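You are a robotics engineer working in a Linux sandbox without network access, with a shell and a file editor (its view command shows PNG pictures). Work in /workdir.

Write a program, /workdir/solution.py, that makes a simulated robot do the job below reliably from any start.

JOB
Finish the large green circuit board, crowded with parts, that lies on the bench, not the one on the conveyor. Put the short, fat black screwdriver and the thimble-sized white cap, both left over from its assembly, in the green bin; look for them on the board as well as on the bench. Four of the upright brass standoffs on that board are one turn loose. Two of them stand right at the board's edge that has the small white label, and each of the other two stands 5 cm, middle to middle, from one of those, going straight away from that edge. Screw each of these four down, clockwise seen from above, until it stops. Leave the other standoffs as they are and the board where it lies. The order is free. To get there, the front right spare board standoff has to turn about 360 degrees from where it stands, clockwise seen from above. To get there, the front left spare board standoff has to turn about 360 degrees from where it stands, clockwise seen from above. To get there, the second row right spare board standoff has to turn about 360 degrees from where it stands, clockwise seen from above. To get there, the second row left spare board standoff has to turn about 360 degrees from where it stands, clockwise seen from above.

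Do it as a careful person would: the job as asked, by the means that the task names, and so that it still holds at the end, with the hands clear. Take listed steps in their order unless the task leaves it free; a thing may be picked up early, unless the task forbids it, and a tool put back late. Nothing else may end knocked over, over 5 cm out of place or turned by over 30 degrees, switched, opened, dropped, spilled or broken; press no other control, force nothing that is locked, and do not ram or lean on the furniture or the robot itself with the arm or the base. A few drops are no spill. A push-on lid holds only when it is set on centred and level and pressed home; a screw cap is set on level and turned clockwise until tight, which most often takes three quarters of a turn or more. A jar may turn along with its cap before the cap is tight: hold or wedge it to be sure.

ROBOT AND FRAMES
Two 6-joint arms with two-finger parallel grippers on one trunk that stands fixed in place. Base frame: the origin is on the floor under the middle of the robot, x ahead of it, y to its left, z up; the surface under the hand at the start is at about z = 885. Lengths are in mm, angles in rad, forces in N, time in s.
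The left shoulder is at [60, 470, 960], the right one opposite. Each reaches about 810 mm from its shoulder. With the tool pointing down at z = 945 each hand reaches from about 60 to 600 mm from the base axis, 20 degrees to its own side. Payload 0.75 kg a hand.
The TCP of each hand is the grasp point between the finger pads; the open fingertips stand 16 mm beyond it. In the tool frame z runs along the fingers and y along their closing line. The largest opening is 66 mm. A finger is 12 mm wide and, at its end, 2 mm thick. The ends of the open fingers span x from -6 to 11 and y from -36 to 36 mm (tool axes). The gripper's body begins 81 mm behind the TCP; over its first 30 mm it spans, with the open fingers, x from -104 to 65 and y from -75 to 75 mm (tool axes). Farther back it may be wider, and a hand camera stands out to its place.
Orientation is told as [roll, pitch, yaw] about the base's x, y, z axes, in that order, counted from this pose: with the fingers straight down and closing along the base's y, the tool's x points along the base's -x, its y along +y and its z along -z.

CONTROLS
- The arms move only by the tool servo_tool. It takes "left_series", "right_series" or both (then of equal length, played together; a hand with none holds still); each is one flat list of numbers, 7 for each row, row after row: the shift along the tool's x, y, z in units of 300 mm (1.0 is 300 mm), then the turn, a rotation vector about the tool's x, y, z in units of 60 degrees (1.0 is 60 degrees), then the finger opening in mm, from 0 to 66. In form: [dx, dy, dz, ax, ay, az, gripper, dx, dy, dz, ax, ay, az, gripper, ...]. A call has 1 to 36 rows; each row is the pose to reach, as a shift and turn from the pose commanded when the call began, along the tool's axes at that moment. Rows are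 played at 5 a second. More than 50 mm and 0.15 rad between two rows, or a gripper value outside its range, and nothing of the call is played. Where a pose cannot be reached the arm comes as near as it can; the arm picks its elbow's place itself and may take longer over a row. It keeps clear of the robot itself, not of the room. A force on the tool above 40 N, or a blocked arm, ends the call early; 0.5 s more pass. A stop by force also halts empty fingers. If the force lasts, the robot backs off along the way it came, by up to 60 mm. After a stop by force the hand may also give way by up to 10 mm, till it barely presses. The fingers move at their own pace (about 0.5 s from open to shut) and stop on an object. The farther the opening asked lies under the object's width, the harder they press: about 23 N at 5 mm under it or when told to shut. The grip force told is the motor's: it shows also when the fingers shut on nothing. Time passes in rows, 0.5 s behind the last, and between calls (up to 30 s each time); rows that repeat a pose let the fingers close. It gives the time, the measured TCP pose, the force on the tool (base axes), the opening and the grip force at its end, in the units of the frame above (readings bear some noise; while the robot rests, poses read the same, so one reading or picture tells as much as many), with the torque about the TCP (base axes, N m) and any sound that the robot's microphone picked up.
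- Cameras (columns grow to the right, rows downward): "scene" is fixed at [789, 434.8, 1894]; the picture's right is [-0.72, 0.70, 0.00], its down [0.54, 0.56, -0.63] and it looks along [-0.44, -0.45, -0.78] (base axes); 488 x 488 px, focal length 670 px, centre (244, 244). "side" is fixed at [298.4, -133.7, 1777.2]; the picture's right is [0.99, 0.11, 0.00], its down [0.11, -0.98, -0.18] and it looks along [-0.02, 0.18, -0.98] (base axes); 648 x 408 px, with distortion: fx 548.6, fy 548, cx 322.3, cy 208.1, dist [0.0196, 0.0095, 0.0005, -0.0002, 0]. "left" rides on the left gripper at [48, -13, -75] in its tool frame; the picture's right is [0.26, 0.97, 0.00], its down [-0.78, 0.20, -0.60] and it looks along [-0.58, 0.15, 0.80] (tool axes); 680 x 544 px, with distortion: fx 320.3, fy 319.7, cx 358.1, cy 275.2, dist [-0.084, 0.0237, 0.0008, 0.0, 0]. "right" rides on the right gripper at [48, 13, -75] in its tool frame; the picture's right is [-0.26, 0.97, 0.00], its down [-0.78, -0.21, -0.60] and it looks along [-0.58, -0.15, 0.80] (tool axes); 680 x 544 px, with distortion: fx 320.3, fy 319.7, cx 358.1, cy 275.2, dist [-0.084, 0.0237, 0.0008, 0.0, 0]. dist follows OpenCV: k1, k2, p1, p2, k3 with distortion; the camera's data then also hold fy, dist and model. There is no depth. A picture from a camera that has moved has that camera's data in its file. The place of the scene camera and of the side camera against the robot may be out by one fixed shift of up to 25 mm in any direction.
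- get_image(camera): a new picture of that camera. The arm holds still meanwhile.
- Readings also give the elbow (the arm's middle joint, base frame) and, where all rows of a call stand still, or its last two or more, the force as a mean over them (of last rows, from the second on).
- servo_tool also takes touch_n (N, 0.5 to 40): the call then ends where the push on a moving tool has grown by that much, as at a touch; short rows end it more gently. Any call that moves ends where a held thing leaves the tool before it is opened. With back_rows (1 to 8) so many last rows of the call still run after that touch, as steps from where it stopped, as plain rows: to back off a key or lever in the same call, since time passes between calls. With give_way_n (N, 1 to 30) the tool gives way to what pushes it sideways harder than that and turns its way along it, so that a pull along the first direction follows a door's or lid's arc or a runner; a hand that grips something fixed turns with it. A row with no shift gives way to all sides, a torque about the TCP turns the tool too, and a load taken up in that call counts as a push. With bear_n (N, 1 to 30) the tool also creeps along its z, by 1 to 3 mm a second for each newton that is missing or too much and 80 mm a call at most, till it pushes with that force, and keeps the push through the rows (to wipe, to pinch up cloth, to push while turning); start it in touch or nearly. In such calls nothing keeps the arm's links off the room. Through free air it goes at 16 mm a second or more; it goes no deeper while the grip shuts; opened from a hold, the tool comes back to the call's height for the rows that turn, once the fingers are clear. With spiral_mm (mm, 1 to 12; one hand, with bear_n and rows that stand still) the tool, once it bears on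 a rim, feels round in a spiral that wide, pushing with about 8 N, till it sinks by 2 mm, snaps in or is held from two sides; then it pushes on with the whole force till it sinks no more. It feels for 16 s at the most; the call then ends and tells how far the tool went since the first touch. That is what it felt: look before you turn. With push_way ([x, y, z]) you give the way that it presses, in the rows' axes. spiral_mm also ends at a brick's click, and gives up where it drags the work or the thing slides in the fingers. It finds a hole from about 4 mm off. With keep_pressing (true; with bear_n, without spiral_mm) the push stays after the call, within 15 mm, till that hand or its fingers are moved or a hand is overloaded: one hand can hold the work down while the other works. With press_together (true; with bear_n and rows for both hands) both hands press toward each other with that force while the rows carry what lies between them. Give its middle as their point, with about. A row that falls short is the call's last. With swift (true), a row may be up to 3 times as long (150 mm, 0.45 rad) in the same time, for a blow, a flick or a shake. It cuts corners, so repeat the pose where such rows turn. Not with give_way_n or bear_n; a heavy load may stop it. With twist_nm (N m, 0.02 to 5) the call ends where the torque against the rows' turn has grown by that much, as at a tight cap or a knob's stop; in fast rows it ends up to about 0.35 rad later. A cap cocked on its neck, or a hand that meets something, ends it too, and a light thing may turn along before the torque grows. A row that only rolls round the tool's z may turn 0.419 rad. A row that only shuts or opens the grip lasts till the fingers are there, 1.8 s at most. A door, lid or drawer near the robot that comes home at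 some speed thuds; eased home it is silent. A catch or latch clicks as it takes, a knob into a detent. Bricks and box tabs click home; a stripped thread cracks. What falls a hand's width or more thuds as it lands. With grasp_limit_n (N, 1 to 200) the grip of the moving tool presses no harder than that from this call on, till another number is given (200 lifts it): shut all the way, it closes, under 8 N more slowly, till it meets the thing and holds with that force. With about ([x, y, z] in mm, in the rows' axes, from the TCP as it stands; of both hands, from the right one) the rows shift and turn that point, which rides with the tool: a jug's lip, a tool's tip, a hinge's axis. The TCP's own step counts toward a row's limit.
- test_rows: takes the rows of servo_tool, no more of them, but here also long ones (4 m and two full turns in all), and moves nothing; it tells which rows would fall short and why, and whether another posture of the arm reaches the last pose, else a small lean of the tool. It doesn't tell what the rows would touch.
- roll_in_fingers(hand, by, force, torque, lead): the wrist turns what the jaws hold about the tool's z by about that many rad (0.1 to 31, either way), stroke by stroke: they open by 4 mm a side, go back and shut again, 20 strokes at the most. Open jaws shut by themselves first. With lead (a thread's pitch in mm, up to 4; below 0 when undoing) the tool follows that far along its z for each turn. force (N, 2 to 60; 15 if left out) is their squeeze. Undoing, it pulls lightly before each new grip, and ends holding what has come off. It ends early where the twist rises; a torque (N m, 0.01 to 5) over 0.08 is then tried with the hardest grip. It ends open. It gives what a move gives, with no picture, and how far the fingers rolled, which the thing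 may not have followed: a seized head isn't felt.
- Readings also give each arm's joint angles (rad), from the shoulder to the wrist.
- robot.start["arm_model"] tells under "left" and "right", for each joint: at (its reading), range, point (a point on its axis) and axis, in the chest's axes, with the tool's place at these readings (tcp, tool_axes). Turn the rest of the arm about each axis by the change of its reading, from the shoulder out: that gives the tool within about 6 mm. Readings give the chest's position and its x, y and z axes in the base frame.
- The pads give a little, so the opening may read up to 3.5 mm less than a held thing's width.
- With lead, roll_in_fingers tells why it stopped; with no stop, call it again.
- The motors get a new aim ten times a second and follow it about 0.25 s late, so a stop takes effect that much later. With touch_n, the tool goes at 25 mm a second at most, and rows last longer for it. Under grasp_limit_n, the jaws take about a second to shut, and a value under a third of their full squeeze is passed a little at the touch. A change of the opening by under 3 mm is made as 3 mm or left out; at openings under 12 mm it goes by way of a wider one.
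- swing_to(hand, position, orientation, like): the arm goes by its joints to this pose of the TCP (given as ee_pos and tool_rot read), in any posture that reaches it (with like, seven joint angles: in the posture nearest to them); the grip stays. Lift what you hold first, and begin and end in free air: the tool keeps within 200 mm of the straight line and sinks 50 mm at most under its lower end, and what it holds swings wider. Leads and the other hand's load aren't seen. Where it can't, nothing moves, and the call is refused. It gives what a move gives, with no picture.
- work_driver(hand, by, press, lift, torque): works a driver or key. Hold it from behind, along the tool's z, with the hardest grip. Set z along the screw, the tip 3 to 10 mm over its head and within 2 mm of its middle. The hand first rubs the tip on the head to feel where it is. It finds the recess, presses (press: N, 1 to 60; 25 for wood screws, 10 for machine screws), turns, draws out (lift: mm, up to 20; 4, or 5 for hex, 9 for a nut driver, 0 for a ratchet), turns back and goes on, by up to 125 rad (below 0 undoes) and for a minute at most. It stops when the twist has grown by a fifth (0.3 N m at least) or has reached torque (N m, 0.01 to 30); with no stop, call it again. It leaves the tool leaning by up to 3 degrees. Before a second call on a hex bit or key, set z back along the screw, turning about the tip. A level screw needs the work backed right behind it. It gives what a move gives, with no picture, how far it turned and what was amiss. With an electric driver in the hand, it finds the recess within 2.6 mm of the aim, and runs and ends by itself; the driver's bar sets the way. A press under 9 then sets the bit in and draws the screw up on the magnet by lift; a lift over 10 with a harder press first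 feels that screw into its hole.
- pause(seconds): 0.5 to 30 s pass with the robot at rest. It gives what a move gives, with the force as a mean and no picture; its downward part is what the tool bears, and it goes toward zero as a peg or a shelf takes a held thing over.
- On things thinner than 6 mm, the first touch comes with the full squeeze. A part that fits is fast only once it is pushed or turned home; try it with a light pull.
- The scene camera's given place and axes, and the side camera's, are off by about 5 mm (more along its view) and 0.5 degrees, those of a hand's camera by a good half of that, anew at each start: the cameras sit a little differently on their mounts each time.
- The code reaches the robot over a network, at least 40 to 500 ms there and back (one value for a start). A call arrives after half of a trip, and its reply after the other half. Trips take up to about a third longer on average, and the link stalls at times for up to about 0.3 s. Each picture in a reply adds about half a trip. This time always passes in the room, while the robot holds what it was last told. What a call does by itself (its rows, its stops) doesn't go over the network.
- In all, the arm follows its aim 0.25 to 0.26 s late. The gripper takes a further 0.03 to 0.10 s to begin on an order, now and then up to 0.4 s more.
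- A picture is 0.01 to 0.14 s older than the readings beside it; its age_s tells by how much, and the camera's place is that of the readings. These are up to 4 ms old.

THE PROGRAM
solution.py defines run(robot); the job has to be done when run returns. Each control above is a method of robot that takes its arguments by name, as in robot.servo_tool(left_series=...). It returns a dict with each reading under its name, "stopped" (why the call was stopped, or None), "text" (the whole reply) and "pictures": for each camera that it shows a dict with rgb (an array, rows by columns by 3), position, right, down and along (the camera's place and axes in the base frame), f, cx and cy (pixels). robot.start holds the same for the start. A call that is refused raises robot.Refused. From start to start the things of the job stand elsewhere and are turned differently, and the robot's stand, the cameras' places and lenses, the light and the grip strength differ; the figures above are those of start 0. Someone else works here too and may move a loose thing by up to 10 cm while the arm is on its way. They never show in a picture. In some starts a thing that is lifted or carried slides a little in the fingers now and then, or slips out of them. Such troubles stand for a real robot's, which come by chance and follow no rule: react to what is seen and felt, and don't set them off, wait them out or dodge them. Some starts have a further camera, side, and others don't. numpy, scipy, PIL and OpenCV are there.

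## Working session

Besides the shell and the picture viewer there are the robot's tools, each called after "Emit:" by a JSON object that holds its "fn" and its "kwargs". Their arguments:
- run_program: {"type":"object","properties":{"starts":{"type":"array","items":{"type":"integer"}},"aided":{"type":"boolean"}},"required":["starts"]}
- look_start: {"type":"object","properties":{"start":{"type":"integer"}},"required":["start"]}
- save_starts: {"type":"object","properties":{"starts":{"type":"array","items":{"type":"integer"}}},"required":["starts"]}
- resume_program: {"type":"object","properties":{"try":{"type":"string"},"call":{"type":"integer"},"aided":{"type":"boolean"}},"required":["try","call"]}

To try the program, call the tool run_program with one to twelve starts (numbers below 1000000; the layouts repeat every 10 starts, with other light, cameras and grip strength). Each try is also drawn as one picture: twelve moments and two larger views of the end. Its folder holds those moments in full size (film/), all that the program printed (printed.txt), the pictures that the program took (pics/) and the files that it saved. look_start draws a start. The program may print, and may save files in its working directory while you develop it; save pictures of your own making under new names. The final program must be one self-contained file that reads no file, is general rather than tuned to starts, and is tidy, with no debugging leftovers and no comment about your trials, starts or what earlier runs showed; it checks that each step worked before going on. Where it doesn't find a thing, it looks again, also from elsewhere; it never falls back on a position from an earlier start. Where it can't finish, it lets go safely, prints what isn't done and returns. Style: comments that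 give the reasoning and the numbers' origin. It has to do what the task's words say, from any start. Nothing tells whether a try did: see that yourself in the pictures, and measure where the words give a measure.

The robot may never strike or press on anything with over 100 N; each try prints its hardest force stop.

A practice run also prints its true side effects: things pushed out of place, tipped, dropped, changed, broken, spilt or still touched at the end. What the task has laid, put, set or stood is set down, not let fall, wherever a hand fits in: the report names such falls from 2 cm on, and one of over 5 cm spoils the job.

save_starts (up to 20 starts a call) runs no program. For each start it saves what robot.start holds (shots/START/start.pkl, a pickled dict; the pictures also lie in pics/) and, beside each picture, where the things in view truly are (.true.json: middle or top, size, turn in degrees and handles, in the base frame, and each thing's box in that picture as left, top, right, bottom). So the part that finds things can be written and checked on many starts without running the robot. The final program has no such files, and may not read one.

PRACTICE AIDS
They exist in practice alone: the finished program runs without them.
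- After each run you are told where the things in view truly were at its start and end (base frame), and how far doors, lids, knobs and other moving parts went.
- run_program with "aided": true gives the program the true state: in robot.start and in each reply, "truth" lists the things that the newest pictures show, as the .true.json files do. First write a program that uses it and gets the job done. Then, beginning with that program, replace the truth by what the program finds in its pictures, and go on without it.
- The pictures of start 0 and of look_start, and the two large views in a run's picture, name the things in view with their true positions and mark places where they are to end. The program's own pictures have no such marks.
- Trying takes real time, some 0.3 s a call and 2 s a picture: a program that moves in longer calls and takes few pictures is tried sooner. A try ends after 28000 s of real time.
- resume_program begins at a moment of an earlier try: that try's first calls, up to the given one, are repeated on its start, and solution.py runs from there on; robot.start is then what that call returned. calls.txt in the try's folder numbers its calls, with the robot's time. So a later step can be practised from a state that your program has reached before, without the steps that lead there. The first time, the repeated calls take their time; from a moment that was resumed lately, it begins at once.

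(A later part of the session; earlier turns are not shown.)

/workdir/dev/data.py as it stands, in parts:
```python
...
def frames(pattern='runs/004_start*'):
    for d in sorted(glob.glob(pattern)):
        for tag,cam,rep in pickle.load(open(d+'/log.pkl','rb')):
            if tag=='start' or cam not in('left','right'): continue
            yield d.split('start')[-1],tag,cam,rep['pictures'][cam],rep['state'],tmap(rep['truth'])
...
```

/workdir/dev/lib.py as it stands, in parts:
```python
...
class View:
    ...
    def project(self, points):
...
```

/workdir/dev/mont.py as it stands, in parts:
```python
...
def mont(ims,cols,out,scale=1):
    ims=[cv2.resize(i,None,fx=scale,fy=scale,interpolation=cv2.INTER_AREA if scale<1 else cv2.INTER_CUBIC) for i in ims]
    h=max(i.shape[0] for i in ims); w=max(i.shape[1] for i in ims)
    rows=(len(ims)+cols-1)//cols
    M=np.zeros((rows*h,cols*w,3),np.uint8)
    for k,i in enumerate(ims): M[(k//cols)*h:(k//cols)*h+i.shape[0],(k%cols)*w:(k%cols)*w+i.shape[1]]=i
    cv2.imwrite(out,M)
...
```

```bash
cd /workdir && cat src/c_arm.py dev/common.py dev/e5.py dev/data.py dev/mont.py
```

```text
DEAD_BAND = np.array([2.3, 16.0, 6.3, 2.1, 3.5, 3.0]) * 1e-3
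CALIBRATION_SPREAD = np.r_[0.1, 0.015, 0.02, 0.06, 0.04, 0.06, 50, 50, 5, 4, 4, 5, 0.005, 0.005, 0.005]
JOINTS = [0, 1, 3, 4, 5, 6]


def finger_outline(width):
    points, ahead = [], []
    for side in (-1, 1):
        near = np.array([8.3, side * (width / 2 + 0.15), TIP])
        far = near - [10.0, 0, 0]
        for start, way, steps, sense in (
                (near, np.array([-1.0, 0, 0]), np.linspace(1.5, 8.5, 8), 1),
                (far, np.array([-0.15, 0, -1]), np.linspace(2, 7, 4), 1),
                (near + [0, side * 1.5, 0], np.array([0.2, side * 0.43, -1]), np.linspace(2, 18, 10), -1)):
            points += [start + t * way for t in steps]
            ahead += [start + (t + 0.01 * sense * side) * way for t in steps]
    return np.array(points), np.array(ahead)


class Arm:
    def __init__(self, robot, side):
        self.robot, self.side, self.state = robot, side, robot.start
        model = robot.start["arm_model"][side]
        chest, origin = np.array(robot.start["chest axes"]).T, np.array(robot.start["chest position"])
        self.q0 = np.array(model["at"])[JOINTS]
        self.limits = np.array(model["range"])[JOINTS]
        self.pivots = np.array(model["point"])[JOINTS] @ chest.T + origin
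        self.axes = np.array(model["axis"])[JOINTS] @ chest.T
        self.axes /= norm(self.axes)[:, None]
        self.p0 = chest @ model["tcp"] + origin
        self.R0 = Rotation.from_matrix(chest @ np.array(model["tool_axes"]).T).as_matrix()
        self.start_view = View(robot.start["pictures"][side])
        self.mount_R = self.R0.T @ self.start_view.R
        self.mount_c = self.R0.T @ (self.start_view.c - self.p0)
        self.q, self.lag, self.grip = self.q0.copy(), np.zeros(6), OPEN
        self.errors = np.zeros(15)
        self.prior, self.spread = np.zeros(15), CALIBRATION_SPREAD.copy()
        self.sightings, self.backdrop, self.hidden = [], [], None

    def chain(self, q):
        R, t, axes, pivots = np.eye(3), np.zeros(3), [], []
        for axis, pivot, angle in zip(self.axes, self.pivots, q - self.q0):
            axes.append(R @ axis)
            pivots.append(R @ pivot + t)
            step = turn(axis * angle)
            R, t = R @ step, t + R @ (pivot - step @ pivot)
        p = R @ self.p0 + t
        return p, R @ self.R0, np.vstack([np.cross(axes, p - pivots).T, np.transpose(axes)])

    def unchain(self, p, R, q):
        weight = np.r_[[1 / 300] * 3, [1.0] * 3]
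        for _ in range(40):
            p1, R1, jacobian = self.chain(q)
            error = np.r_[p - p1, turn_vector(R @ R1.T)] * weight
            if norm(error) < 1e-5:
                return q
            jacobian = jacobian * weight[:, None]
            step = np.linalg.solve(jacobian.T @ jacobian + 1e-4 * np.eye(6), jacobian.T @ error)
            q = q + step * min(1.0, 0.5 / max(np.abs(step).max(), 1e-9))
        return None

    def pose(self, q=None):
        p, R, _ = self.chain((self.q if q is None else q) + self.errors[:6])
        return p + self.errors[6:9], R

    def joints_for(self, p, R, seed=None):
        if seed is None:
            out = p[:2] - self.shoulder()[:2]
            seed = np.array([-np.sign(self.shoulder()[1]) * np.arctan2(out[1], out[0]), 0.3, 1.2, 0, 1.6, 0])
            seed[5] = turn_vector(self.pose(seed)[1].T @ R)[2] * np.sign(self.axes[5] @ self.R0[:, 2])
        q = self.unchain(p - self.errors[6:9], R, seed + self.errors[:6])
        if q is None:
            return None
        q = q - self.errors[:6]
        inside = np.all((q > self.limits[:, 0] + 0.05) & (q < self.limits[:, 1] - 0.05))
        return q if inside else None

    def shoulder(self):
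        return self.pivots[1] + self.errors[6:9]

    def call(self, control, **arguments):
        reply = getattr(self.robot, control)(**arguments)
        self.state = reply
        R = Rotation.from_euler("xyz", self.reading("tool_rot")).as_matrix() @ DOWN
        q = self.reading("joint angles")[JOINTS]
        exact = self.unchain(self.reading("ee_pos"), R, q)
        self.q = q if exact is None else exact
        return reply

    def reading(self, name):
        return np.array(self.state[f"{self.side}_{name}"])

    def play(self, path, rest=1, **options):
        p0, R0, _ = self.chain(self.q + self.lag)
        rows, held, lag, aim = [], self.q.copy(), self.lag, self.q + self.lag
        for q in path:
            moving = np.abs(q - held) > 0.0015
            way = np.sign(q - held)
            lag = np.where(moving, way * np.maximum(DEAD_BAND, way * lag), lag)
            held = np.where(moving, q, held)
            aim = q + lag
            p, R, _ = self.chain(aim)
            rows.append([*(R0.T @ (p - p0) / 300), *(turn_vector(R0.T @ R) / (np.pi / 3)), self.grip])
        rows += rows[-1:] * rest
        reply = self.call("servo_tool", **{f"{self.side}_series": np.ravel(rows).tolist()}, **options)
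        self.lag = np.zeros(6) if reply["stopped"] else np.clip(aim - self.q, -DEAD_BAND - 0.006, DEAD_BAND + 0.006)
        return reply["stopped"]

    def move(self, p, R=None, grip=None, step=25.0, **options):
        start, start_R = self.pose()
        p, R = np.asarray(p, float), start_R if R is None else R
        goal = self.joints_for(p, R)
        if goal is None:
            raise Trouble(f"the {self.side} hand cannot reach {np.round(p)}")
        if grip is not None:
            self.grip = float(grip)
        swing = max(norm(turn_vector(start_R.T @ R)), abs(goal[5] - self.q[5]))
        count = int(np.ceil(max(norm(p - start) / step, swing / 0.09, 1)))
        path = []
        for s in np.arange(1, count + 1) / count:
            q = self.q + s * (goal - self.q)
            straight = self.joints_for(start + s * (p - start), self.pose(q)[1], q)
            path.append(q if straight is None else straight)
        for first in range(0, count, 30):
            stopped = self.play(path[first:first + 30], **options)
            if stopped:
                return stopped
        return None

    def place_camera(self, view, q):
        p, R = self.pose(q)
        view.c = p + R @ (self.mount_c + self.errors[9:12])
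        view.R = R @ turn(self.errors[12:]) @ self.mount_R

    def look(self):
        view = View(self.robot.get_image(camera=self.side)["pictures"][self.side])
        R = view.R @ self.mount_R.T
        q = self.unchain(view.c - R @ self.mount_c, R, self.q)
        view.q = self.q = self.q if q is None else q
        self.place_camera(view, view.q)
        return view

    def calibrate(self):
        def misfit(errors):
            self.errors = errors
            parts = [(errors - self.prior) / self.spread]
            for view, points, pixels in self.sightings:
                self.place_camera(view, view.q)
                parts.append((view.project(points) - pixels).ravel() / 0.7)
            return np.concatenate(parts)

        return misfit(least_squares(misfit, self.errors, x_scale=self.spread, loss="cauchy", f_scale=2.5).x)

    def find_fingers(self, views):
        grey = cv2.GaussianBlur(np.max([view.image.mean(2) for view in views], 0), (0, 0), 0.7)
        view = views[0]
        view.R, view.c = self.mount_R, self.mount_c
        points, ahead = finger_outline(float(self.reading("grip_width")))
        along = view.project(ahead) - view.project(points)
        outward = along[:, ::-1] * [-1, 1] / norm(along)[:, None]
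        shift = np.zeros(3)
        for reach, step, gap in ((13.0, 1.0, 3.0), (1.5, 0.15, 1.2)):
            t = np.arange(-reach, reach + step / 2, step)
            shifts = shift + np.array(list(itertools.product(t, t, t)))
            pixels = view.project(points - shifts[:, None])
            outer, inner = (np.minimum(sample(grey, pixels + s * gap * outward), 1.0) for s in (1, -1))
            contrast = (outer - inner).mean(1)
            shift = shifts[contrast.argmax()]
        self.place_camera(view, view.q)
        self.prior[9:12], self.spread[9:12] = shift, [0.3, 0.3, 0.5]
        self.errors[9:12] = shift
        self.hidden = cv2.dilate(cv2.morphologyEx((grey < 0.4).astype(np.uint8), cv2.MORPH_OPEN, np.ones((5, 5))), np.ones((7, 7)))
        return contrast.max()

    def posture(self, point, yaw=None, lean=0.0):
        out = np.append(point[:2] - self.shoulder()[:2], 0)
        if yaw is None:
            yaw = np.arctan2(out[1], out[0])
        return turn(np.cross(out / norm(out), UP) * lean) @ turn(UP * yaw) @ DOWN

    def vantage(self, point, distance, roll=0.0, lean=0.0):
        out = point[:2] - self.shoulder()[:2]
        for lean in np.arange(lean, 1.05, 0.05):
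            R = self.posture(point, np.arctan2(out[1], out[0]) + roll, lean)
            p = point - distance * R[:, 2]
            q = self.joints_for(p, R)
            if q is not None and q[2] > 0.95:
                return p, R
        raise Trouble(f"the {self.side} hand cannot look at {np.round(point)}")

    def park(self):
        p = self.pose()[0]
        if p[2] < BENCH + 100:
            inward = self.shoulder() - p
            self.move([*(p + 30 * inward / norm(inward))[:2], BENCH + 110])
        spot = self.shoulder() + [230, -0.25 * self.shoulder()[1], 110]
        self.move(spot, self.posture(spot, 0.0))


import pickle
np.set_printoptions(precision=2,suppress=True,linewidth=200)
def tm(rep): return {t['name'].replace(' spare board standoff',''):t for t in rep.get('truth',[]) if 'centre' in t}
def calib(arm,board,other):
    other.park(); views=[]; ok=False
    mid=board.world([-40,0,BENCH+20]); s=1 if arm.side=='left' else -1
    for off,d,roll,lean in (([-40,0],170,0,0.2),([-50,0],140,1.0*s,0.1),([-60,-30*s],110,-0.7*s,0.0),([-40,200*s],150,0.6*s,0.0)):
        arm.move(*arm.vantage(board.world([*off,BENCH+20]),d,roll,lean)); v=arm.look(); views.append(v)
        tops=standoff_tops(board)
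        if not arm.sightings:
            m=recognise_board(v)
            if m is None: print('no board'); continue
            which,px=m[1:]
        else: which,px=pair_up(v,tops,find_rings(v,board.xy,170),6)
        if len(which): arm.sightings.append((v,tops[which],px)); r=arm.calibrate()
        print(arm.side,len(which),np.degrees(arm.errors[:6]),arm.errors[6:12],np.abs(r[15:]).max())
    print('fingers',arm.find_fingers(views),arm.errors[9:12]); r=arm.calibrate()
    print(arm.side,np.degrees(arm.errors[:6]),arm.errors[6:12],np.abs(r[15:]).max())
def fix(arm,board):
    v=arm.look(); tops=standoff_tops(board); which,px=pair_up(v,tops,find_rings(v,board.xy,170),4)
    R0,c0=v.R,v.c; p,R=arm.pose()
    if len(which): align(v,tops[which],px,0.008,1.5)
    E=v.R@R0.T; return v.c+E@(p-c0),E@R,which
def run(robot):
    L,Rr=Arm(robot,'left'),Arm(robot,'right')
    T=tm(robot.start); board=Place(T['spare circuit board']['centre'],0)
    calib(L,board,Rr); calib(Rr,board,L)
    names=['front right','front left','second row right','second row left']
    for k,y0,force in ((0,120,5),(2,120,10),(1,-30,15),(3,-60,None)):
        top=standoff_tops(board)[k]; arm=min((L,Rr),key=lambda a:norm(top[:2]-a.shoulder()[:2])); 
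        if k==1: Rr.park()
        R=arm.posture(top,np.radians(y0)); print('standoff',k,arm.side,arm.joints_for(top,R),'force',force)
        arm.move(top+[0,0,55],R,grip=14); bias=np.zeros(3)
        for h,n in ((27,2),(11.5,5)):
          for _ in range(n):
            st=arm.move(top+[0,0,h]-bias,R,step=8); p,Rt,which=fix(arm,board); bias=p-arm.pose()[0]
            print('  h',h,'err',p-top,'tilt',np.degrees(turn_vector(Rt@R.T)),which,st)
            if norm((p-top)[:2])<1 and abs(p[2]-top[2]-h)<1: break
        def rows(l,**kw):
            rep=arm.call('servo_tool',**{arm.side+'_series':[float(x) for a,g in l for x in (0,0,0,0,0,a/60,g)]},**kw)
            return ' w%.1f f%.0f T%.2f %s'%(arm.reading('grip_width'),arm.reading('gripper_force'),arm.reading('torque')[2],rep['stopped'] or '')
        for i in range(8):
            o=rows([(0,0)]*3,grasp_limit_n=force or 200)
            o+=rows([(15,0),(30,0)]); o+=rows([(15,0),(30,0)])
            o+=rows([(0,14),(0,14),(-20,14),(-40,14),(-60,14)])
            t=tm(robot.get_image(camera=arm.side)); g=t.get(names[k],{}); b=t.get('spare circuit board',{})
            print('  ',i,o,g.get('now'),g.get('centre'),b.get('centre'),b.get('yaw'),arm.pose()[0]+bias-top,flush=True)
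        arm.grip=14.; arm.move(arm.pose()[0]+[0,0,35],step=10)
        board=Place(b['centre'],np.radians(b['yaw']+90))
import pickle,glob,json,numpy as np
def frames(pattern='runs/004_start*'):
    for d in sorted(glob.glob(pattern)):
        for tag,cam,rep in pickle.load(open(d+'/log.pkl','rb')):
            if tag=='start' or cam not in('left','right'): continue
            yield d.split('start')[-1],tag,cam,rep['pictures'][cam],rep['state'],tmap(rep['truth'])
def tmap(tr): return {t['name'].replace(' spare board standoff',''):t for t in tr if 'centre' in t}
def starts(r=range(20)):
    for s in r:
        d=pickle.load(open(f'shots/{s}/start.pkl','rb')); th=[]
        for f in glob.glob(f'shots/{s}/pics/*.true.json'): th+=json.load(open(f))['things']
        for cam in ('left','right'): yield str(s),'start',cam,d['pictures'][cam],d,tmap(th)
BOARD_AT={0:(430,100),1:(380,150),2:(430,100),3:(380,50),4:(430,150),5:(380,150),6:(380,100),7:(430,100),8:(430,50),9:(380,50)}
import sys,cv2,numpy as np
def mont(ims,cols,out,scale=1):
    ims=[cv2.resize(i,None,fx=scale,fy=scale,interpolation=cv2.INTER_AREA if scale<1 else cv2.INTER_CUBIC) for i in ims]
    h=max(i.shape[0] for i in ims); w=max(i.shape[1] for i in ims)
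    rows=(len(ims)+cols-1)//cols
    M=np.zeros((rows*h,cols*w,3),np.uint8)
    for k,i in enumerate(ims): M[(k//cols)*h:(k//cols)*h+i.shape[0],(k%cols)*w:(k%cols)*w+i.shape[1]]=i
    cv2.imwrite(out,M)
if __name__=='__main__':
    mont([cv2.imread(f) for f in sys.argv[4:]],int(sys.argv[2]),sys.argv[1],float(sys.argv[3]))
```

View /workdir/start0/pics/000_left.png

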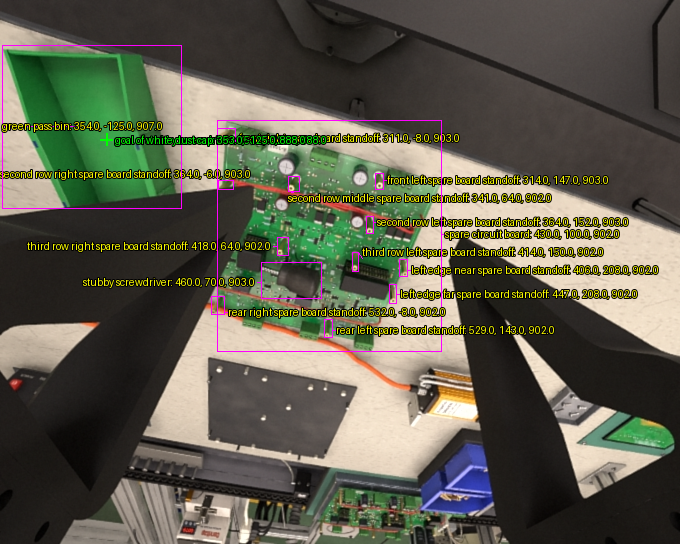

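View /workdir/start0/pics/000_scene.png

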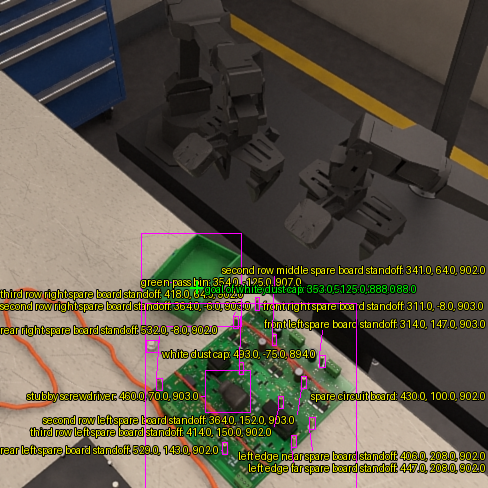

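```bash
cd /workdir && cat runs/006_start0/printed.txt; ls runs/006_start0 runs/006_start0/pics | head -100; cat shots/0/pics/*left*.true.json | head -c 3000
```

```text
left 9 [-1.18 -0.07 -0.14  1.96 -0.8   0.91] [-6.02 -0.35 -0.2   0.05 -0.02  0.19] 0.4455231700969112
left 7 [-2.    0.03 -0.17  2.35 -0.86  0.04] [-10.13  -5.23   0.19   1.21   1.17  -0.19] 0.4994735155847658
left 5 [-0.38 -0.02 -0.18  2.1  -0.95  1.66] [-1.18  3.6   0.51  0.9   0.86  0.52] 0.5958025432908342
left 3 [-0.99  0.08 -0.23  2.23 -0.95  1.05] [-4.73  0.84  0.89  0.92  0.49  0.3 ] 0.45216370775530584
fingers 0.6008126 [ 1.   -0.15  0.15]
left [-0.99  0.03 -0.16  2.31 -0.98  0.99] [-4.3   1.    0.6   0.98 -0.06  0.17] 0.3917269757551318
right 5 [-0.15 -0.06 -0.12 -1.2  -0.6   0.01] [-12.44   5.45  -0.11   0.04   0.09   0.09] 0.3579085265220832
right 5 [-0.35 -0.1  -0.19 -1.42 -0.81 -0.08] [-12.     6.02  -0.47   2.53   3.1    0.42] 9.90615307280036
right 5 [ 0.61  0.26 -0.11 -1.9  -1.35  0.95] [-4.99  0.46  0.82  2.82  3.58 -1.69] 9.783478889095656
right 5 [ 0.47  0.41 -0.41 -1.81 -1.25  0.76] [-6.13  0.99 -0.86  2.71  3.4  -3.22] 12.181438279386409
fingers 0.53362197 [ 2.7  4.  -1.7]
right [ 0.59  0.44 -0.42 -1.67 -1.21  0.75] [-4.54 -0.44  0.74  2.78  3.91 -1.91] 12.102907875431747
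standoff 0 right [ 1.06  0.66  1.06  0.03  1.45 -1.04] force 5
  h 27 err [-0.21  1.03 27.46] tilt [ 0.08 -0.47  0.27] [0 2 3 6] None
  h 27 err [-1.53 -1.29 25.6 ] tilt [-0.56 -0.14 -0.07] [0 2 3 6] None
  h 11.5 err [ 0.19 -1.56 10.48] tilt [-0.25  0.33 -0.03] [0 2 6] None
  h 11.5 err [ 0.31 -0.18 10.25] tilt [ 0.16  0.33 -0.06] [0 2 6] None
  h 11.5 err [-0.25  0.34  9.42] tilt [ 0.03 -0.21  0.04] [0 2 6] None
  h 11.5 err [-0.23 -1.36  7.95] tilt [-0.16  0.15 -0.16] [0 2 6] None
  h 11.5 err [ 0.59  0.32 15.68] tilt [ 0.15  0.01 -0.17] [0 2 6] None
   0  w0.0 f11 T0.01  w0.0 f11 T0.01  w0.0 f10 T0.03  w14.0 f0 T0.02  1080.0 [311.0, -8.0, 903.0] [430.0, 100.0, 902.0] -90.0 [ 1.69  0.48 15.52]
   1  w0.0 f4 T-0.03  w0.0 f4 T-0.02  w0.0 f4 T0.00  w14.0 f0 T-0.05  1080.0 [311.0, -8.0, 903.0] [430.0, 100.0, 902.0] -90.0 [ 2.21 -0.31 16.85]
   2  w0.0 f13 T0.04  w0.0 f14 T0.01  w0.0 f13 T0.01  w14.0 f0 T-0.02  1080.0 [311.0, -8.0, 903.0] [430.0, 100.0, 902.0] -90.0 [ 1.6   0.59 18.85]
   3  w0.0 f14 T0.05  w0.0 f13 T-0.02  w0.0 f13 T0.05  w14.0 f0 T-0.04  1080.0 [311.0, -8.0, 903.0] [430.0, 100.0, 902.0] -90.0 [ 2.4   0.7  19.88]
   4  w0.0 f2 T-0.02  w0.0 f2 T0.04  w0.0 f2 T0.02  w14.0 f0 T-0.05  1080.0 [311.0, -8.0, 903.0] [430.0, 100.0, 902.0] -90.0 [ 2.2   1.01 20.59]
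   5  w0.0 f5 T0.02  w0.0 f4 T-0.02  w0.0 f5 T0.02  w14.0 f0 T-0.01  1080.0 [311.0, -8.0, 903.0] [430.0, 100.0, 902.0] -90.0 [ 2.69  1.31 21.61]
   6  w0.0 f3 T-0.04  w0.0 f4 T0.02  w0.0 f3 T0.05  w14.0 f0 T0.05  1080.0 [311.0, -8.0, 903.0] [430.0, 100.0, 902.0] -90.0 [ 2.5   1.31 23.21]
   7  w0.0 f13 T0.00  w0.0 f13 T0.02  w0.0 f14 T0.02  w14.0 f0 T0.00  1080.0 [311.0, -8.0, 903.0] [430.0, 100.0, 902.0] -90.0 [ 1.99  1.61 23.1 ]
standoff 2 right [ 0.97  0.8   0.8   0.03  1.56 -1.12] force 10
  h 27 err [ 0.85 -1.13 15.11] tilt [-1.68  0.65  0.22] [1 2 4] None
  h 27 err [ 0.57  0.36 26.4 ] tilt [0.33 0.02 0.04] [ 1  2  4  5 10] None
  h 11.5 err [ 0.36 -0.8  16.69] tilt [ 0.05 -0.21 -0.29] [1 2 4] None
  h 11.5 err [ 0.89 -0.54 10.32] tilt [-0.17 -0.08 -0.59] [1 2 4] None
  h 11.5 err [ 0.63 -0.85  9.87] tilt [-0.59  0.   -0.11] [1 2 4] None
  h 11.5 err [ 0.44 -0.34 11.52] tilt [-0.46 -0.03 -0.05] [1 2 4] None
   0  w6.6 f20 T0.01  w6.6 f20 T0.04  w6.6 f20 T0.02  w13.6 f0 T-0.01  1139.1 [363.0, -5.0, 902.0] [429.0, 101.0, 902.0] -90.0 [ 0.33  0.81 12.39]
   1  w6.8 f10 T-0.04  w6.8 f10 T0.03  w6.8 f10 T0.04  w13.8 f0 T-0.01  1185.4 [363.0, -5.0, 902.0] [430.0, 101.0, 902.0] -90.0 [-0.27  0.31 11.58]
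   2  w6.6 f21 T0.08  w6.6 f21 T0.03  w6.6 f21 T0.07  w13.6 f0 T0.00  1244.5 [363.0, -5.0, 902.0] [430.0, 101.0, 902.0] -90.0 [-0.37  0.51 12.  ]
   3  w6.8 f9 T-0.08  w6.8 f8 T0.05  w6.8 f8 T0.03  w13.8 f0 T-0.01  1303.0 [363.0, -5.0, 902.0] [430.0, 101.0, 902.0] -90.0 [-0.07  0.51 13.79]
   4  w6.8 f9 T-0.01  w6.8 f9 T0.01  w6.8 f9 T0.01  w13.8 f0 T-0.02  1362.4 [363.0, -4.0, 902.0] [430.0, 101.0, 902.0] -90.0 [-0.87  0.61 12.68]
   5  w6.8 f9 T0.02  w6.8 f9 T0.05  w6.8 f9 T0.02  w13.8 f0 T-0.03  1422.1 [363.0, -4.0, 902.0] [430.0, 101.0, 902.0] -90.0 [ 0.22  1.52 14.32]
   6  w6.6 f19 T0.04  w6.4 f20 T0.07  w6.4 f19 T0.06  w14.4 f0 T-0.01  1440.0 [363.0, -5.0, 902.0] [430.0, 101.0, 902.0] -90.0 [-0.17  0.91 14.1 ]
   7  w6.4 f20 T0.02  w6.4 f19 T0.10  w0.0 f1 T-0.03 stopped in row 2 (right hand): the held thing left the tool; the commanded pose is now the measured one w14.0 f0 T-0.03  1440.0 [363.0, -5.0, 902.0] [430.0, 101.0, 902.0] -90.0 [ 0.73  1.12 16.93]
standoff 1 left [ 0.91  0.27  1.7  -0.04  1.19  0.35] force 15
  h 27 err [-0.05  1.92 24.13] tilt [ 0.27  0.08 -0.05] [0 1] None
  h 27 err [ 0.45  1.28 24.6 ] tilt [0.11 0.03 0.18] [0 1] None
  h 11.5 err [-0.14 -0.12  7.81] tilt [-0.02  0.35 -0.22] [1] None
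  h 11.5 err [ 0.83 -0.02  9.44] tilt [ 0.15  0.17 -0.32] [1] None
  h 11.5 err [ 0.8  -0.   10.76] tilt [ 0.11 -0.04  0.22] [1] None
   0  w6.8 f14 T0.04  w6.8 f15 T0.05  w6.8 f15 T0.02  w13.6 f0 T-0.05  1139.1 [314.0, 151.0, 902.0] [430.0, 102.0, 902.0] -91.0 [-0.09  1.64 11.31]
   1  w6.8 f14 T-0.02  w6.8 f13 T0.10  w6.8 f14 T0.01  w13.6 f0 T-0.07  1198.1 [314.0, 151.0, 902.0] [429.0, 102.0, 902.0] -91.0 [-0.6   1.83 11.71]
   2  w6.6 f17 T0.04  w6.6 f18 T-0.01  w6.6 f17 T0.02  w13.6 f0 T-0.03  1257.7 [314.0, 151.0, 902.0] [429.0, 102.0, 902.0] -91.0 [-0.31  2.15 12.1 ]
   3  w6.4 f20 T-0.01  w6.4 f20 T0.03  w6.4 f20 T0.02  w14.4 f0 T-0.05  1317.3 [313.0, 151.0, 902.0] [429.0, 103.0, 902.0] -91.0 [-0.91  1.84 12.52]
   4  w6.4 f20 T0.03  w6.4 f20 T0.00  w6.4 f21 T0.05  w14.4 f0 T0.04  1376.6 [313.0, 152.0, 902.0] [429.0, 103.0, 902.0] -91.0 [-0.52  2.44 13.1 ]
   5  w6.6 f13 T-0.01  w6.6 f13 T0.10  w6.6 f13 T0.11  w13.6 f0 T-0.07  1435.4 [313.0, 152.0, 902.0] [429.0, 103.0, 902.0] -91.0 [-1.11  1.93 13.33]
   6  w6.4 f19 T-0.08  w6.4 f19 T0.06  w6.4 f18 T0.03  w14.4 f0 T-0.05  1440.0 [313.0, 152.0, 902.0] [428.0, 103.0, 902.0] -91.0 [-0.4   1.94 13.63]
   7  w6.6 f14 T-0.05  w6.6 f13 T0.04  w6.6 f14 T0.03  w13.6 f0 T-0.05  1440.0 [313.0, 152.0, 902.0] [428.0, 103.0, 902.0] -91.0 [-0.9   1.54 14.44]
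standoff 3 left [ 0.81  0.35  1.58 -0.04  1.23 -0.27] force None
  h 27 err [ 2.38  0.45 26.84] tilt [-0.07  0.2   0.08] [1 6 7 8 9] None
  h 27 err [-0.43  0.18 23.36] tilt [ 0.03  0.39 -0.25] [1 6 7 8 9] None
  h 11.5 err [ 0.16 -0.69  9.38] tilt [ 0.03  0.34 -0.29] [1 6 7 8 9] None
  h 11.5 err [-0.42 -0.96  9.07] tilt [-0.11  0.52 -0.82] [1 6 7 8 9] None
  h 11.5 err [0.16 0.57 8.7 ] tilt [ 0.2  -0.21  0.22] [0 1 6 7 8] None
  h 11.5 err [ 0.72 -0.65 12.37] tilt [-0.45 -0.19 -0.41] [1 6 7 8] None
   0  w6.4 f23 T-0.03  w6.4 f23 T-0.01  w6.4 f23 T0.03  w13.6 f0 T-0.04  1139.2 [365.0, 156.0, 902.0] [430.0, 103.0, 902.0] -91.0 [ 2.31 -1.61 14.63]
   1  w6.4 f23 T0.02  w6.4 f23 T-0.03  w6.6 f23 T0.06  w13.6 f0 T0.02  1181.2 [366.0, 156.0, 902.0] [431.0, 102.0, 902.0] -91.0 [ 3.09 -1.79 16.22]
   2  w0.0 f18 T-0.05  w0.0 f18 T-0.01  w0.0 f18 T0.00  w14.0 f0 T-0.02  1181.2 [366.0, 156.0, 902.0] [430.0, 102.0, 902.0] -91.0 [ 3.41 -2.08 17.55]
   3  w0.0 f18 T0.00  w0.0 f18 T0.02  w0.0 f18 T0.01  w14.0 f0 T0.02  1181.2 [366.0, 156.0, 902.0] [430.0, 102.0, 902.0] -91.0 [ 3.51 -2.48 18.46]
   4  w0.0 f18 T0.02  w0.0 f18 T0.08  w0.0 f18 T0.05  w14.0 f0 T-0.02  1181.2 [366.0, 156.0, 902.0] [430.0, 102.0, 902.0] -91.0 [ 3.81 -2.57 19.57]
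   5  w0.0 f18 T-0.02  w0.0 f18 T-0.06  w0.0 f18 T0.04  w14.0 f0 T-0.01  1181.2 [366.0, 156.0, 902.0] [430.0, 102.0, 902.0] -91.0 [ 3.71 -2.37 19.97]
   6  w0.0 f18 T0.03  w0.0 f18 T-0.02  w0.0 f18 T0.02  w14.0 f0 T-0.01  1181.2 [366.0, 156.0, 902.0] [430.0, 102.0, 902.0] -91.0 [ 3.01 -2.69 20.38]
   7  w0.0 f18 T-0.03  w0.0 f19 T0.05  w0.0 f18 T0.04  w14.0 f0 T-0.03  1181.2 [366.0, 156.0, 902.0] [430.0, 102.0, 902.0] -91.0 [ 3.4  -2.38 21.18]
runs/006_start0:
calls.txt
film
film.png
pics
printed.txt
solution.py

runs/006_start0/pics:
000_left.json
000_left.png
000_right.json
000_right.png
000_scene.json
000_scene.png
000_side.json
000_side.png
004_left.json
004_left.png
006_left.json
006_left.png
009_left.json
009_left.png
012_left.json
012_left.png
016_right.json
016_right.png
018_right.json
018_right.png
021_right.json
021_right.png
023_right.json
023_right.png
028_right.json
028_right.png
030_right.json
030_right.png
032_right.json
032_right.png
035_right.json
035_right.png
037_right.json
037_right.png
039_right.json
039_right.png
041_right.json
041_right.png
047_right.json
047_right.png
053_right.json
053_right.png
059_right.json
059_right.png
065_right.json
065_right.png
071_right.json
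071_right.png
078_right.json
078_right.png
084_right.json
084_right.png
090_right.json
090_right.png
094_right.json
094_right.png
097_right.json
097_right.png
099_right.json
099_right.png
101_right.json
101_right.png
103_right.json
103_right.png
105_right.json
105_right.png
112_right.json
112_right.png
117_right.json
117_right.png
123_right.json
123_right.png
129_right.json
129_right.png
135_right.json
135_right.png
140_right.json
140_right.png
146_right.json
146_right.png
152_right.json
152_right.png
159_left.json
159_left.png
161_left.json
161_left.png
163_left.json
163_left.png
165_left.json
165_left.png
167_left.json
{"time_s": 0.0, "things": [{"name": "stubby screwdriver", "centre": [460.0, 70.0, 903.0], "size": [95.0, 36.0, 33.0], "yaw": -90.0, "tilt": 0, "foot_top_z": [887.0, 920.0], "handles": [[460.0, 96.0, 903.0]], "box": [261, 262, 321, 298]}, {"name": "green pass bin", "top": [353.0, -125.0, 888.0], "size": [144.0, 88.0], "yaw": 13.0}, {"name": "front right spare board standoff", "centre": [311.0, -8.0, 903.0], "handles": [[311.0, -8.0, 911.0]], "moves": "turns", "axis": [0.0, 0.0, -1.0], "pivot": [311.0, -8.0, 887.0], "now": 1080.0, "shut_open": [0.0, 1440.0], "box": [217, 128, 235, 143]}, {"name": "front left spare board standoff", "centre": [314.0, 147.0, 903.0], "handles": [[314.0, 147.0, 911.0]], "moves": "turns", "axis": [0.0, 0.0, -1.0], "pivot": [314.0, 147.0, 887.0], "now": 1080.0, "shut_open": [0.0, 1440.0], "box": [375, 173, 383, 189]}, {"name": "second row right spare board standoff", "centre": [364.0, -6.0, 903.0], "handles": [[364.0, -6.0, 911.0]], "moves": "turns", "axis": [0.0, 0.0, -1.0], "pivot": [364.0, -6.0, 887.0], "now": 1080.0, "shut_open": [0.0, 1440.0], "box": [218, 180, 233, 189]}, {"name": "second row left spare board standoff", "centre":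 [364.0, 152.0, 903.0], "handles": [[364.0, 152.0, 911.0]], "moves": "turns", "axis": [0.0, 0.0, -1.0], "pivot": [364.0, 152.0, 887.0], "now": 1080.0, "shut_open": [0.0, 1440.0], "box": [366, 216, 373, 233]}, {"name": "white dust cap", "centre": [493.0, -75.0, 894.0], "size": [18.0, 18.0, 18.0], "yaw": 72.0, "tilt": 0, "foot_top_z": [885.0, 903.0]}, {"name": "green pass bin", "centre": [354.0, -125.0, 907.0], "size": [163.0, 106.0, 44.0], "yaw": 13.0, "tilt": 0, "foot_top_z": [885.0, 929.0], "box": [2, 45, 181, 208]}, {"name": "second row middle spare board standoff", "centre": [341.0, 64.0, 902.0], "handles": [[341.0, 64.0, 911.0]], "moves": "turns", "axis": [0.0, 0.0, -1.0], "pivot": [341.0, 64.0, 887.0], "now": 1440.0, "shut_open": [0.0, 1440.0], "box": [288, 176, 299, 191]}, {"name": "third row left spare board standoff", "centre": [414.0, 150.0, 902.0], "handles": [[414.0, 150.0, 911.0]], "moves": "turns", "axis": [0.0, 0.0, -1.0], "pivot": [414.0, 150.0, 887.0], "now": 1440.0, "shut_open": [0.0, 1440.0], "box": [352, 252, 358, 271]}, {"name": "third row right spare board standoff", "centre": [418.0, 64.0, 902.0], "handles": [[418.0, 64.0, 911.0]], "moves": "turns", "axis": [0.0, 0.0, -1.0], "pivot": [418.0, 64.0, 887.0], "now": 1440.0, "shut_open": [0.0, 1440.0], "box": [277, 237, 288, 255]}, {"name": "left edge near spare board standoff", "centre": [406.0, 208.0, 902.0], "handles": [[406.0, 208.0, 911.0]], "moves": "turns", "axis": [0.0, 0.0, -1.0], "pivot": [406.0, 208.0, 887.0], "now": 1440.0, "shut_open": [0.0, 1440.0], "box": [399, 259, 407, 276]}, {"name": "spare circuit board", "centre": [430.0, 100.0, 902.0], "size": [228.0, 256.0, 35.0], "yaw": -90.0, "tilt": 0, "foot_top_z": [884.0, 920.0], "box": [217, 120, 441, 351]}, {"name": "left edge far spare board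 standoff", "centre":
```

```bash
cd /workdir && cat src/*.py > dev/lib.py && cat > dev/t11.py <<'E'
import sys; sys.path.insert(0,'dev')
from data import *; from mont import mont
tags=sys.argv[1].split(','); cam0=sys.argv[2]
ims=[p['rgb'][...,::-1].copy() for s,tag,cam,p,st,T in frames() if tag in tags and cam==cam0]
mont(ims,4,'v/m.png',0.6)
E
python dev/t11.py cap_hi,cap_lo right
```

```text
(no output)
```

View /workdir/v/m.png

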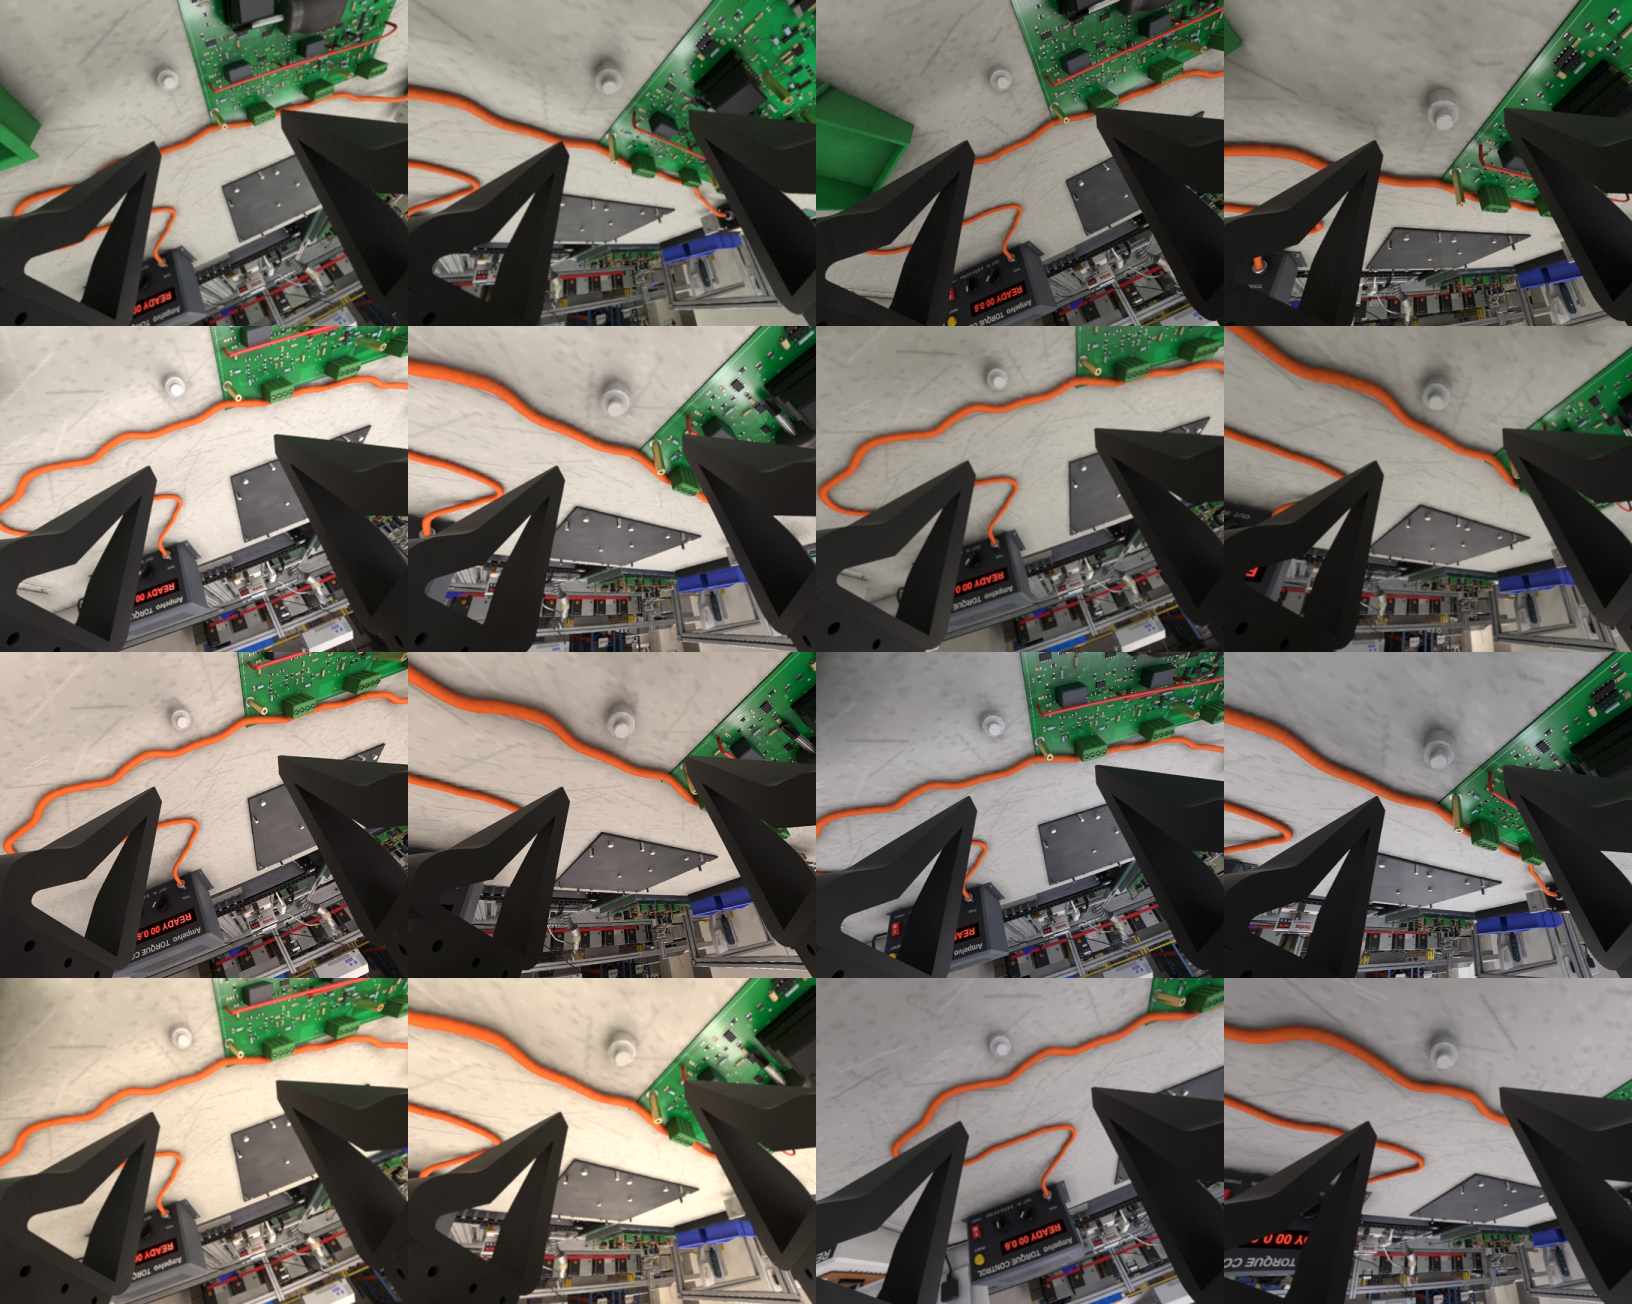

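```bash
cd /workdir && cat > dev/t12.py <<'E'
import sys; sys.path.insert(0,'dev')
from data import *; from mont import mont; from lib import *
ims=[]
for tg in ('cap_lo','cap_hi','survey'):
  for s,tag,cam,p,st,T in frames():
    if tag==tg and cam=='right' and 'white dust cap' in T:
        v=View(p); px=v.project(np.array(T['white dust cap']['centre'])).astype(int)
        im=np.pad(np.clip(v.image*190,0,255).astype(np.uint8),((200,200),(200,200),(0,0)))
        ims.append(im[px[1]+200-45:px[1]+200+45,px[0]+200-45:px[0]+200+45,::-1].copy())
mont(ims,8,'v/m.png',2.2)
E
python dev/t12.py
```

```text
(no output)
```

View /workdir/v/m.png

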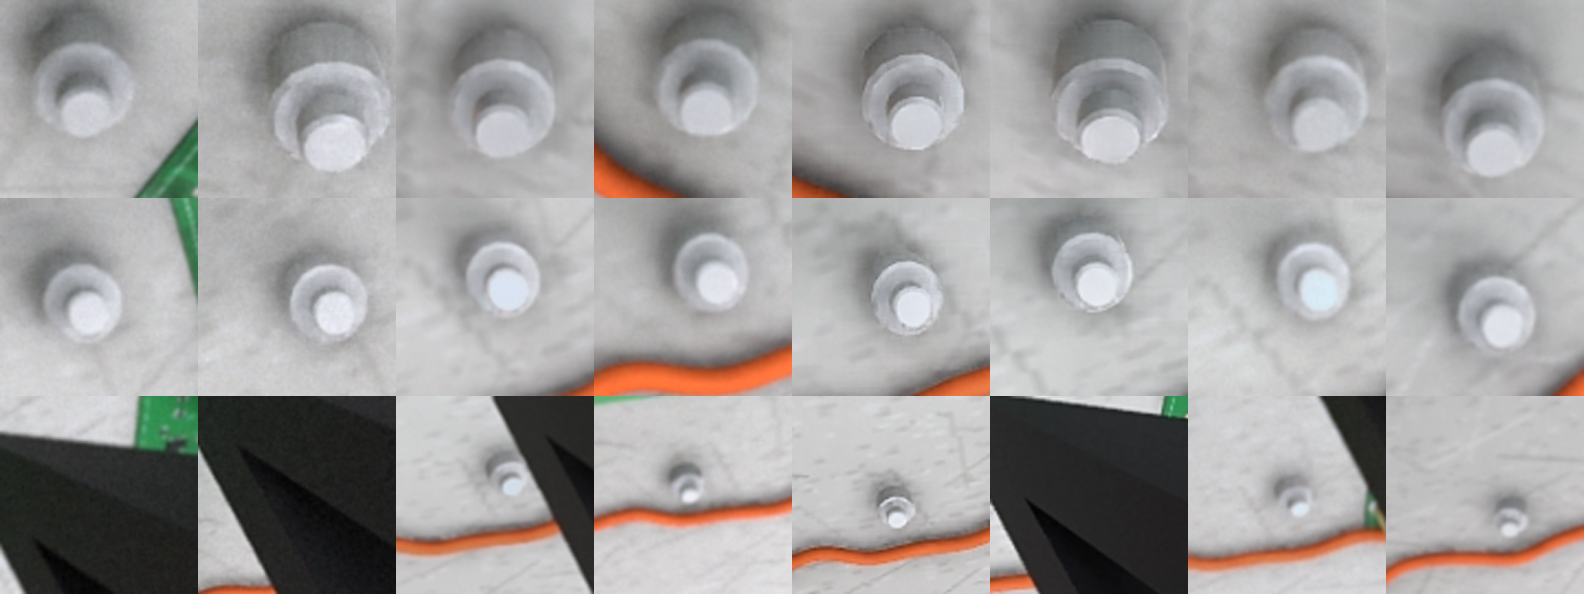

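```bash
cd /workdir && ls runs/006_start0/pics/*.png | tail -40 | xargs -n1 basename | tr '\n' ' ' && cat > dev/t13.py <<'E'
import sys; sys.path.insert(0,'dev')
from mont import mont; import cv2,glob
f=sorted(glob.glob('runs/006_start0/pics/*.png'))[12:]
ims=[cv2.imread(x) for x in f]
out=[]
for x,i in zip(f,ims):
    c=(320,215) if 'right' in x else (375,215)
    c=(358,215)
    i=i[c[1]-70:c[1]+70,c[0]-60:c[0]+60].copy(); cv2.putText(i,x.split('/')[-1][:3],(2,12),0,0.4,(0,255,255),1); out.append(i)
mont(out[::2][:32],8,'v/m.png',1.7)
E
python dev/t13.py
```

```text
097_right.png 099_right.png 101_right.png 103_right.png 105_right.png 112_right.png 117_right.png 123_right.png 129_right.png 135_right.png 140_right.png 146_right.png 152_right.png 159_left.png 161_left.png 163_left.png 165_left.png 167_left.png 173_left.png 178_left.png 184_left.png 189_left.png 195_left.png 200_left.png 206_left.png 211_left.png 216_left.png 218_left.png 220_left.png 222_left.png 224_left.png 226_left.png 232_left.png 237_left.png 243_left.png 248_left.png 253_left.png 259_left.png 264_left.png 269_left.png 
```

View /workdir/v/m.png

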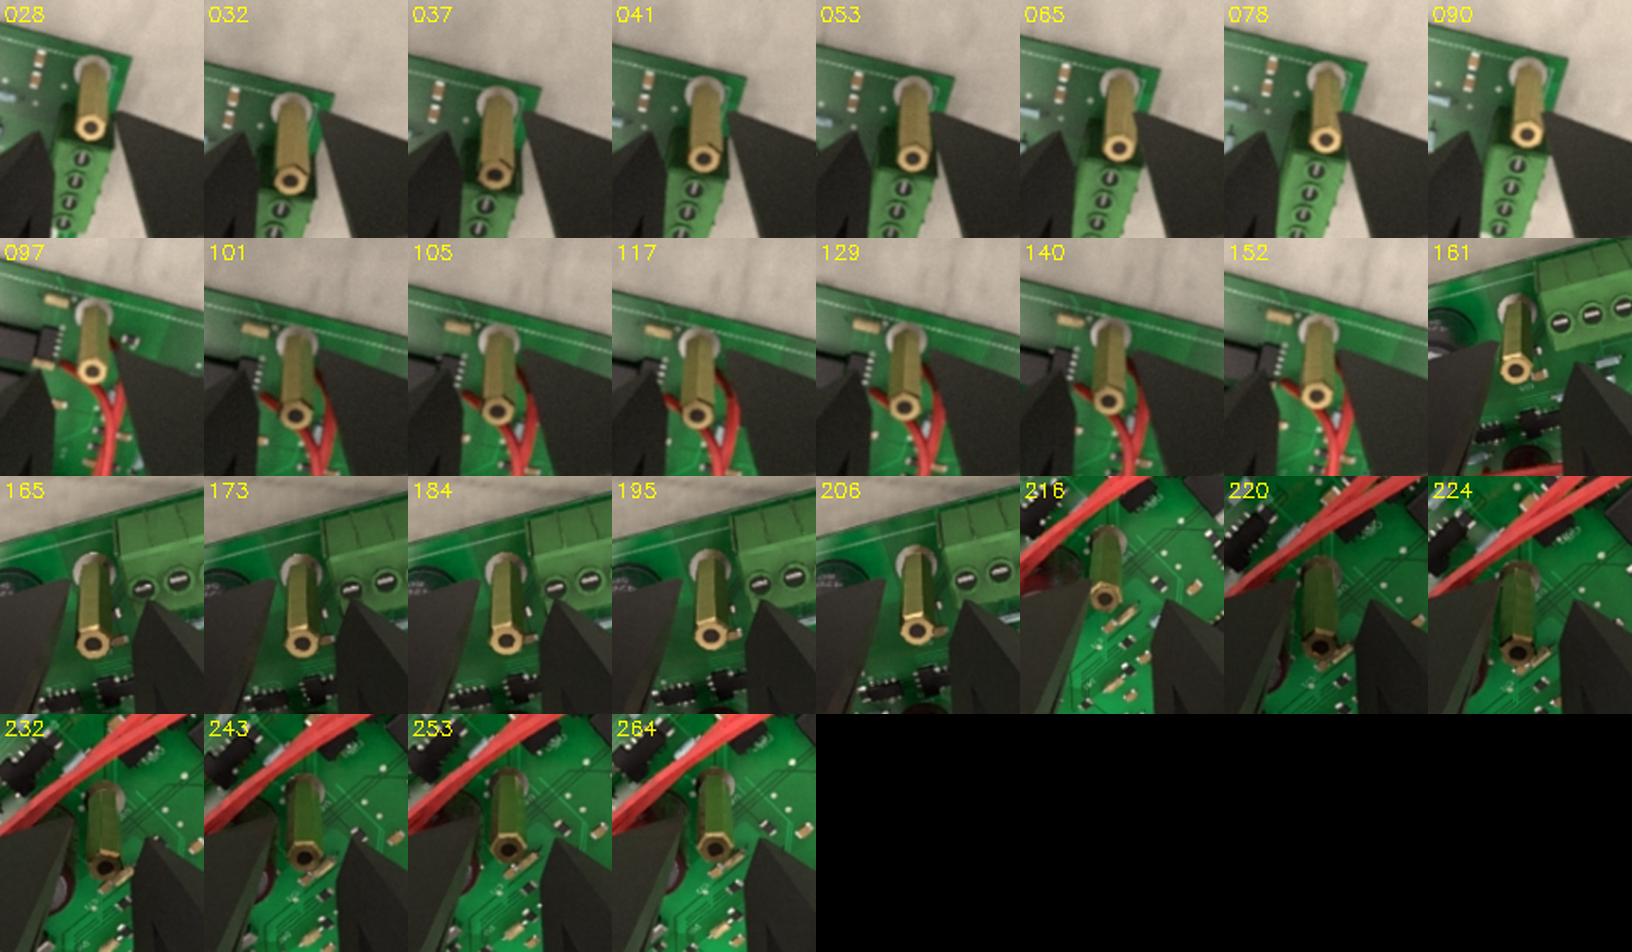

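```bash
cd /workdir && python dev/t11.py bin_hi,bin_lo right
```

```text
(no output)
```

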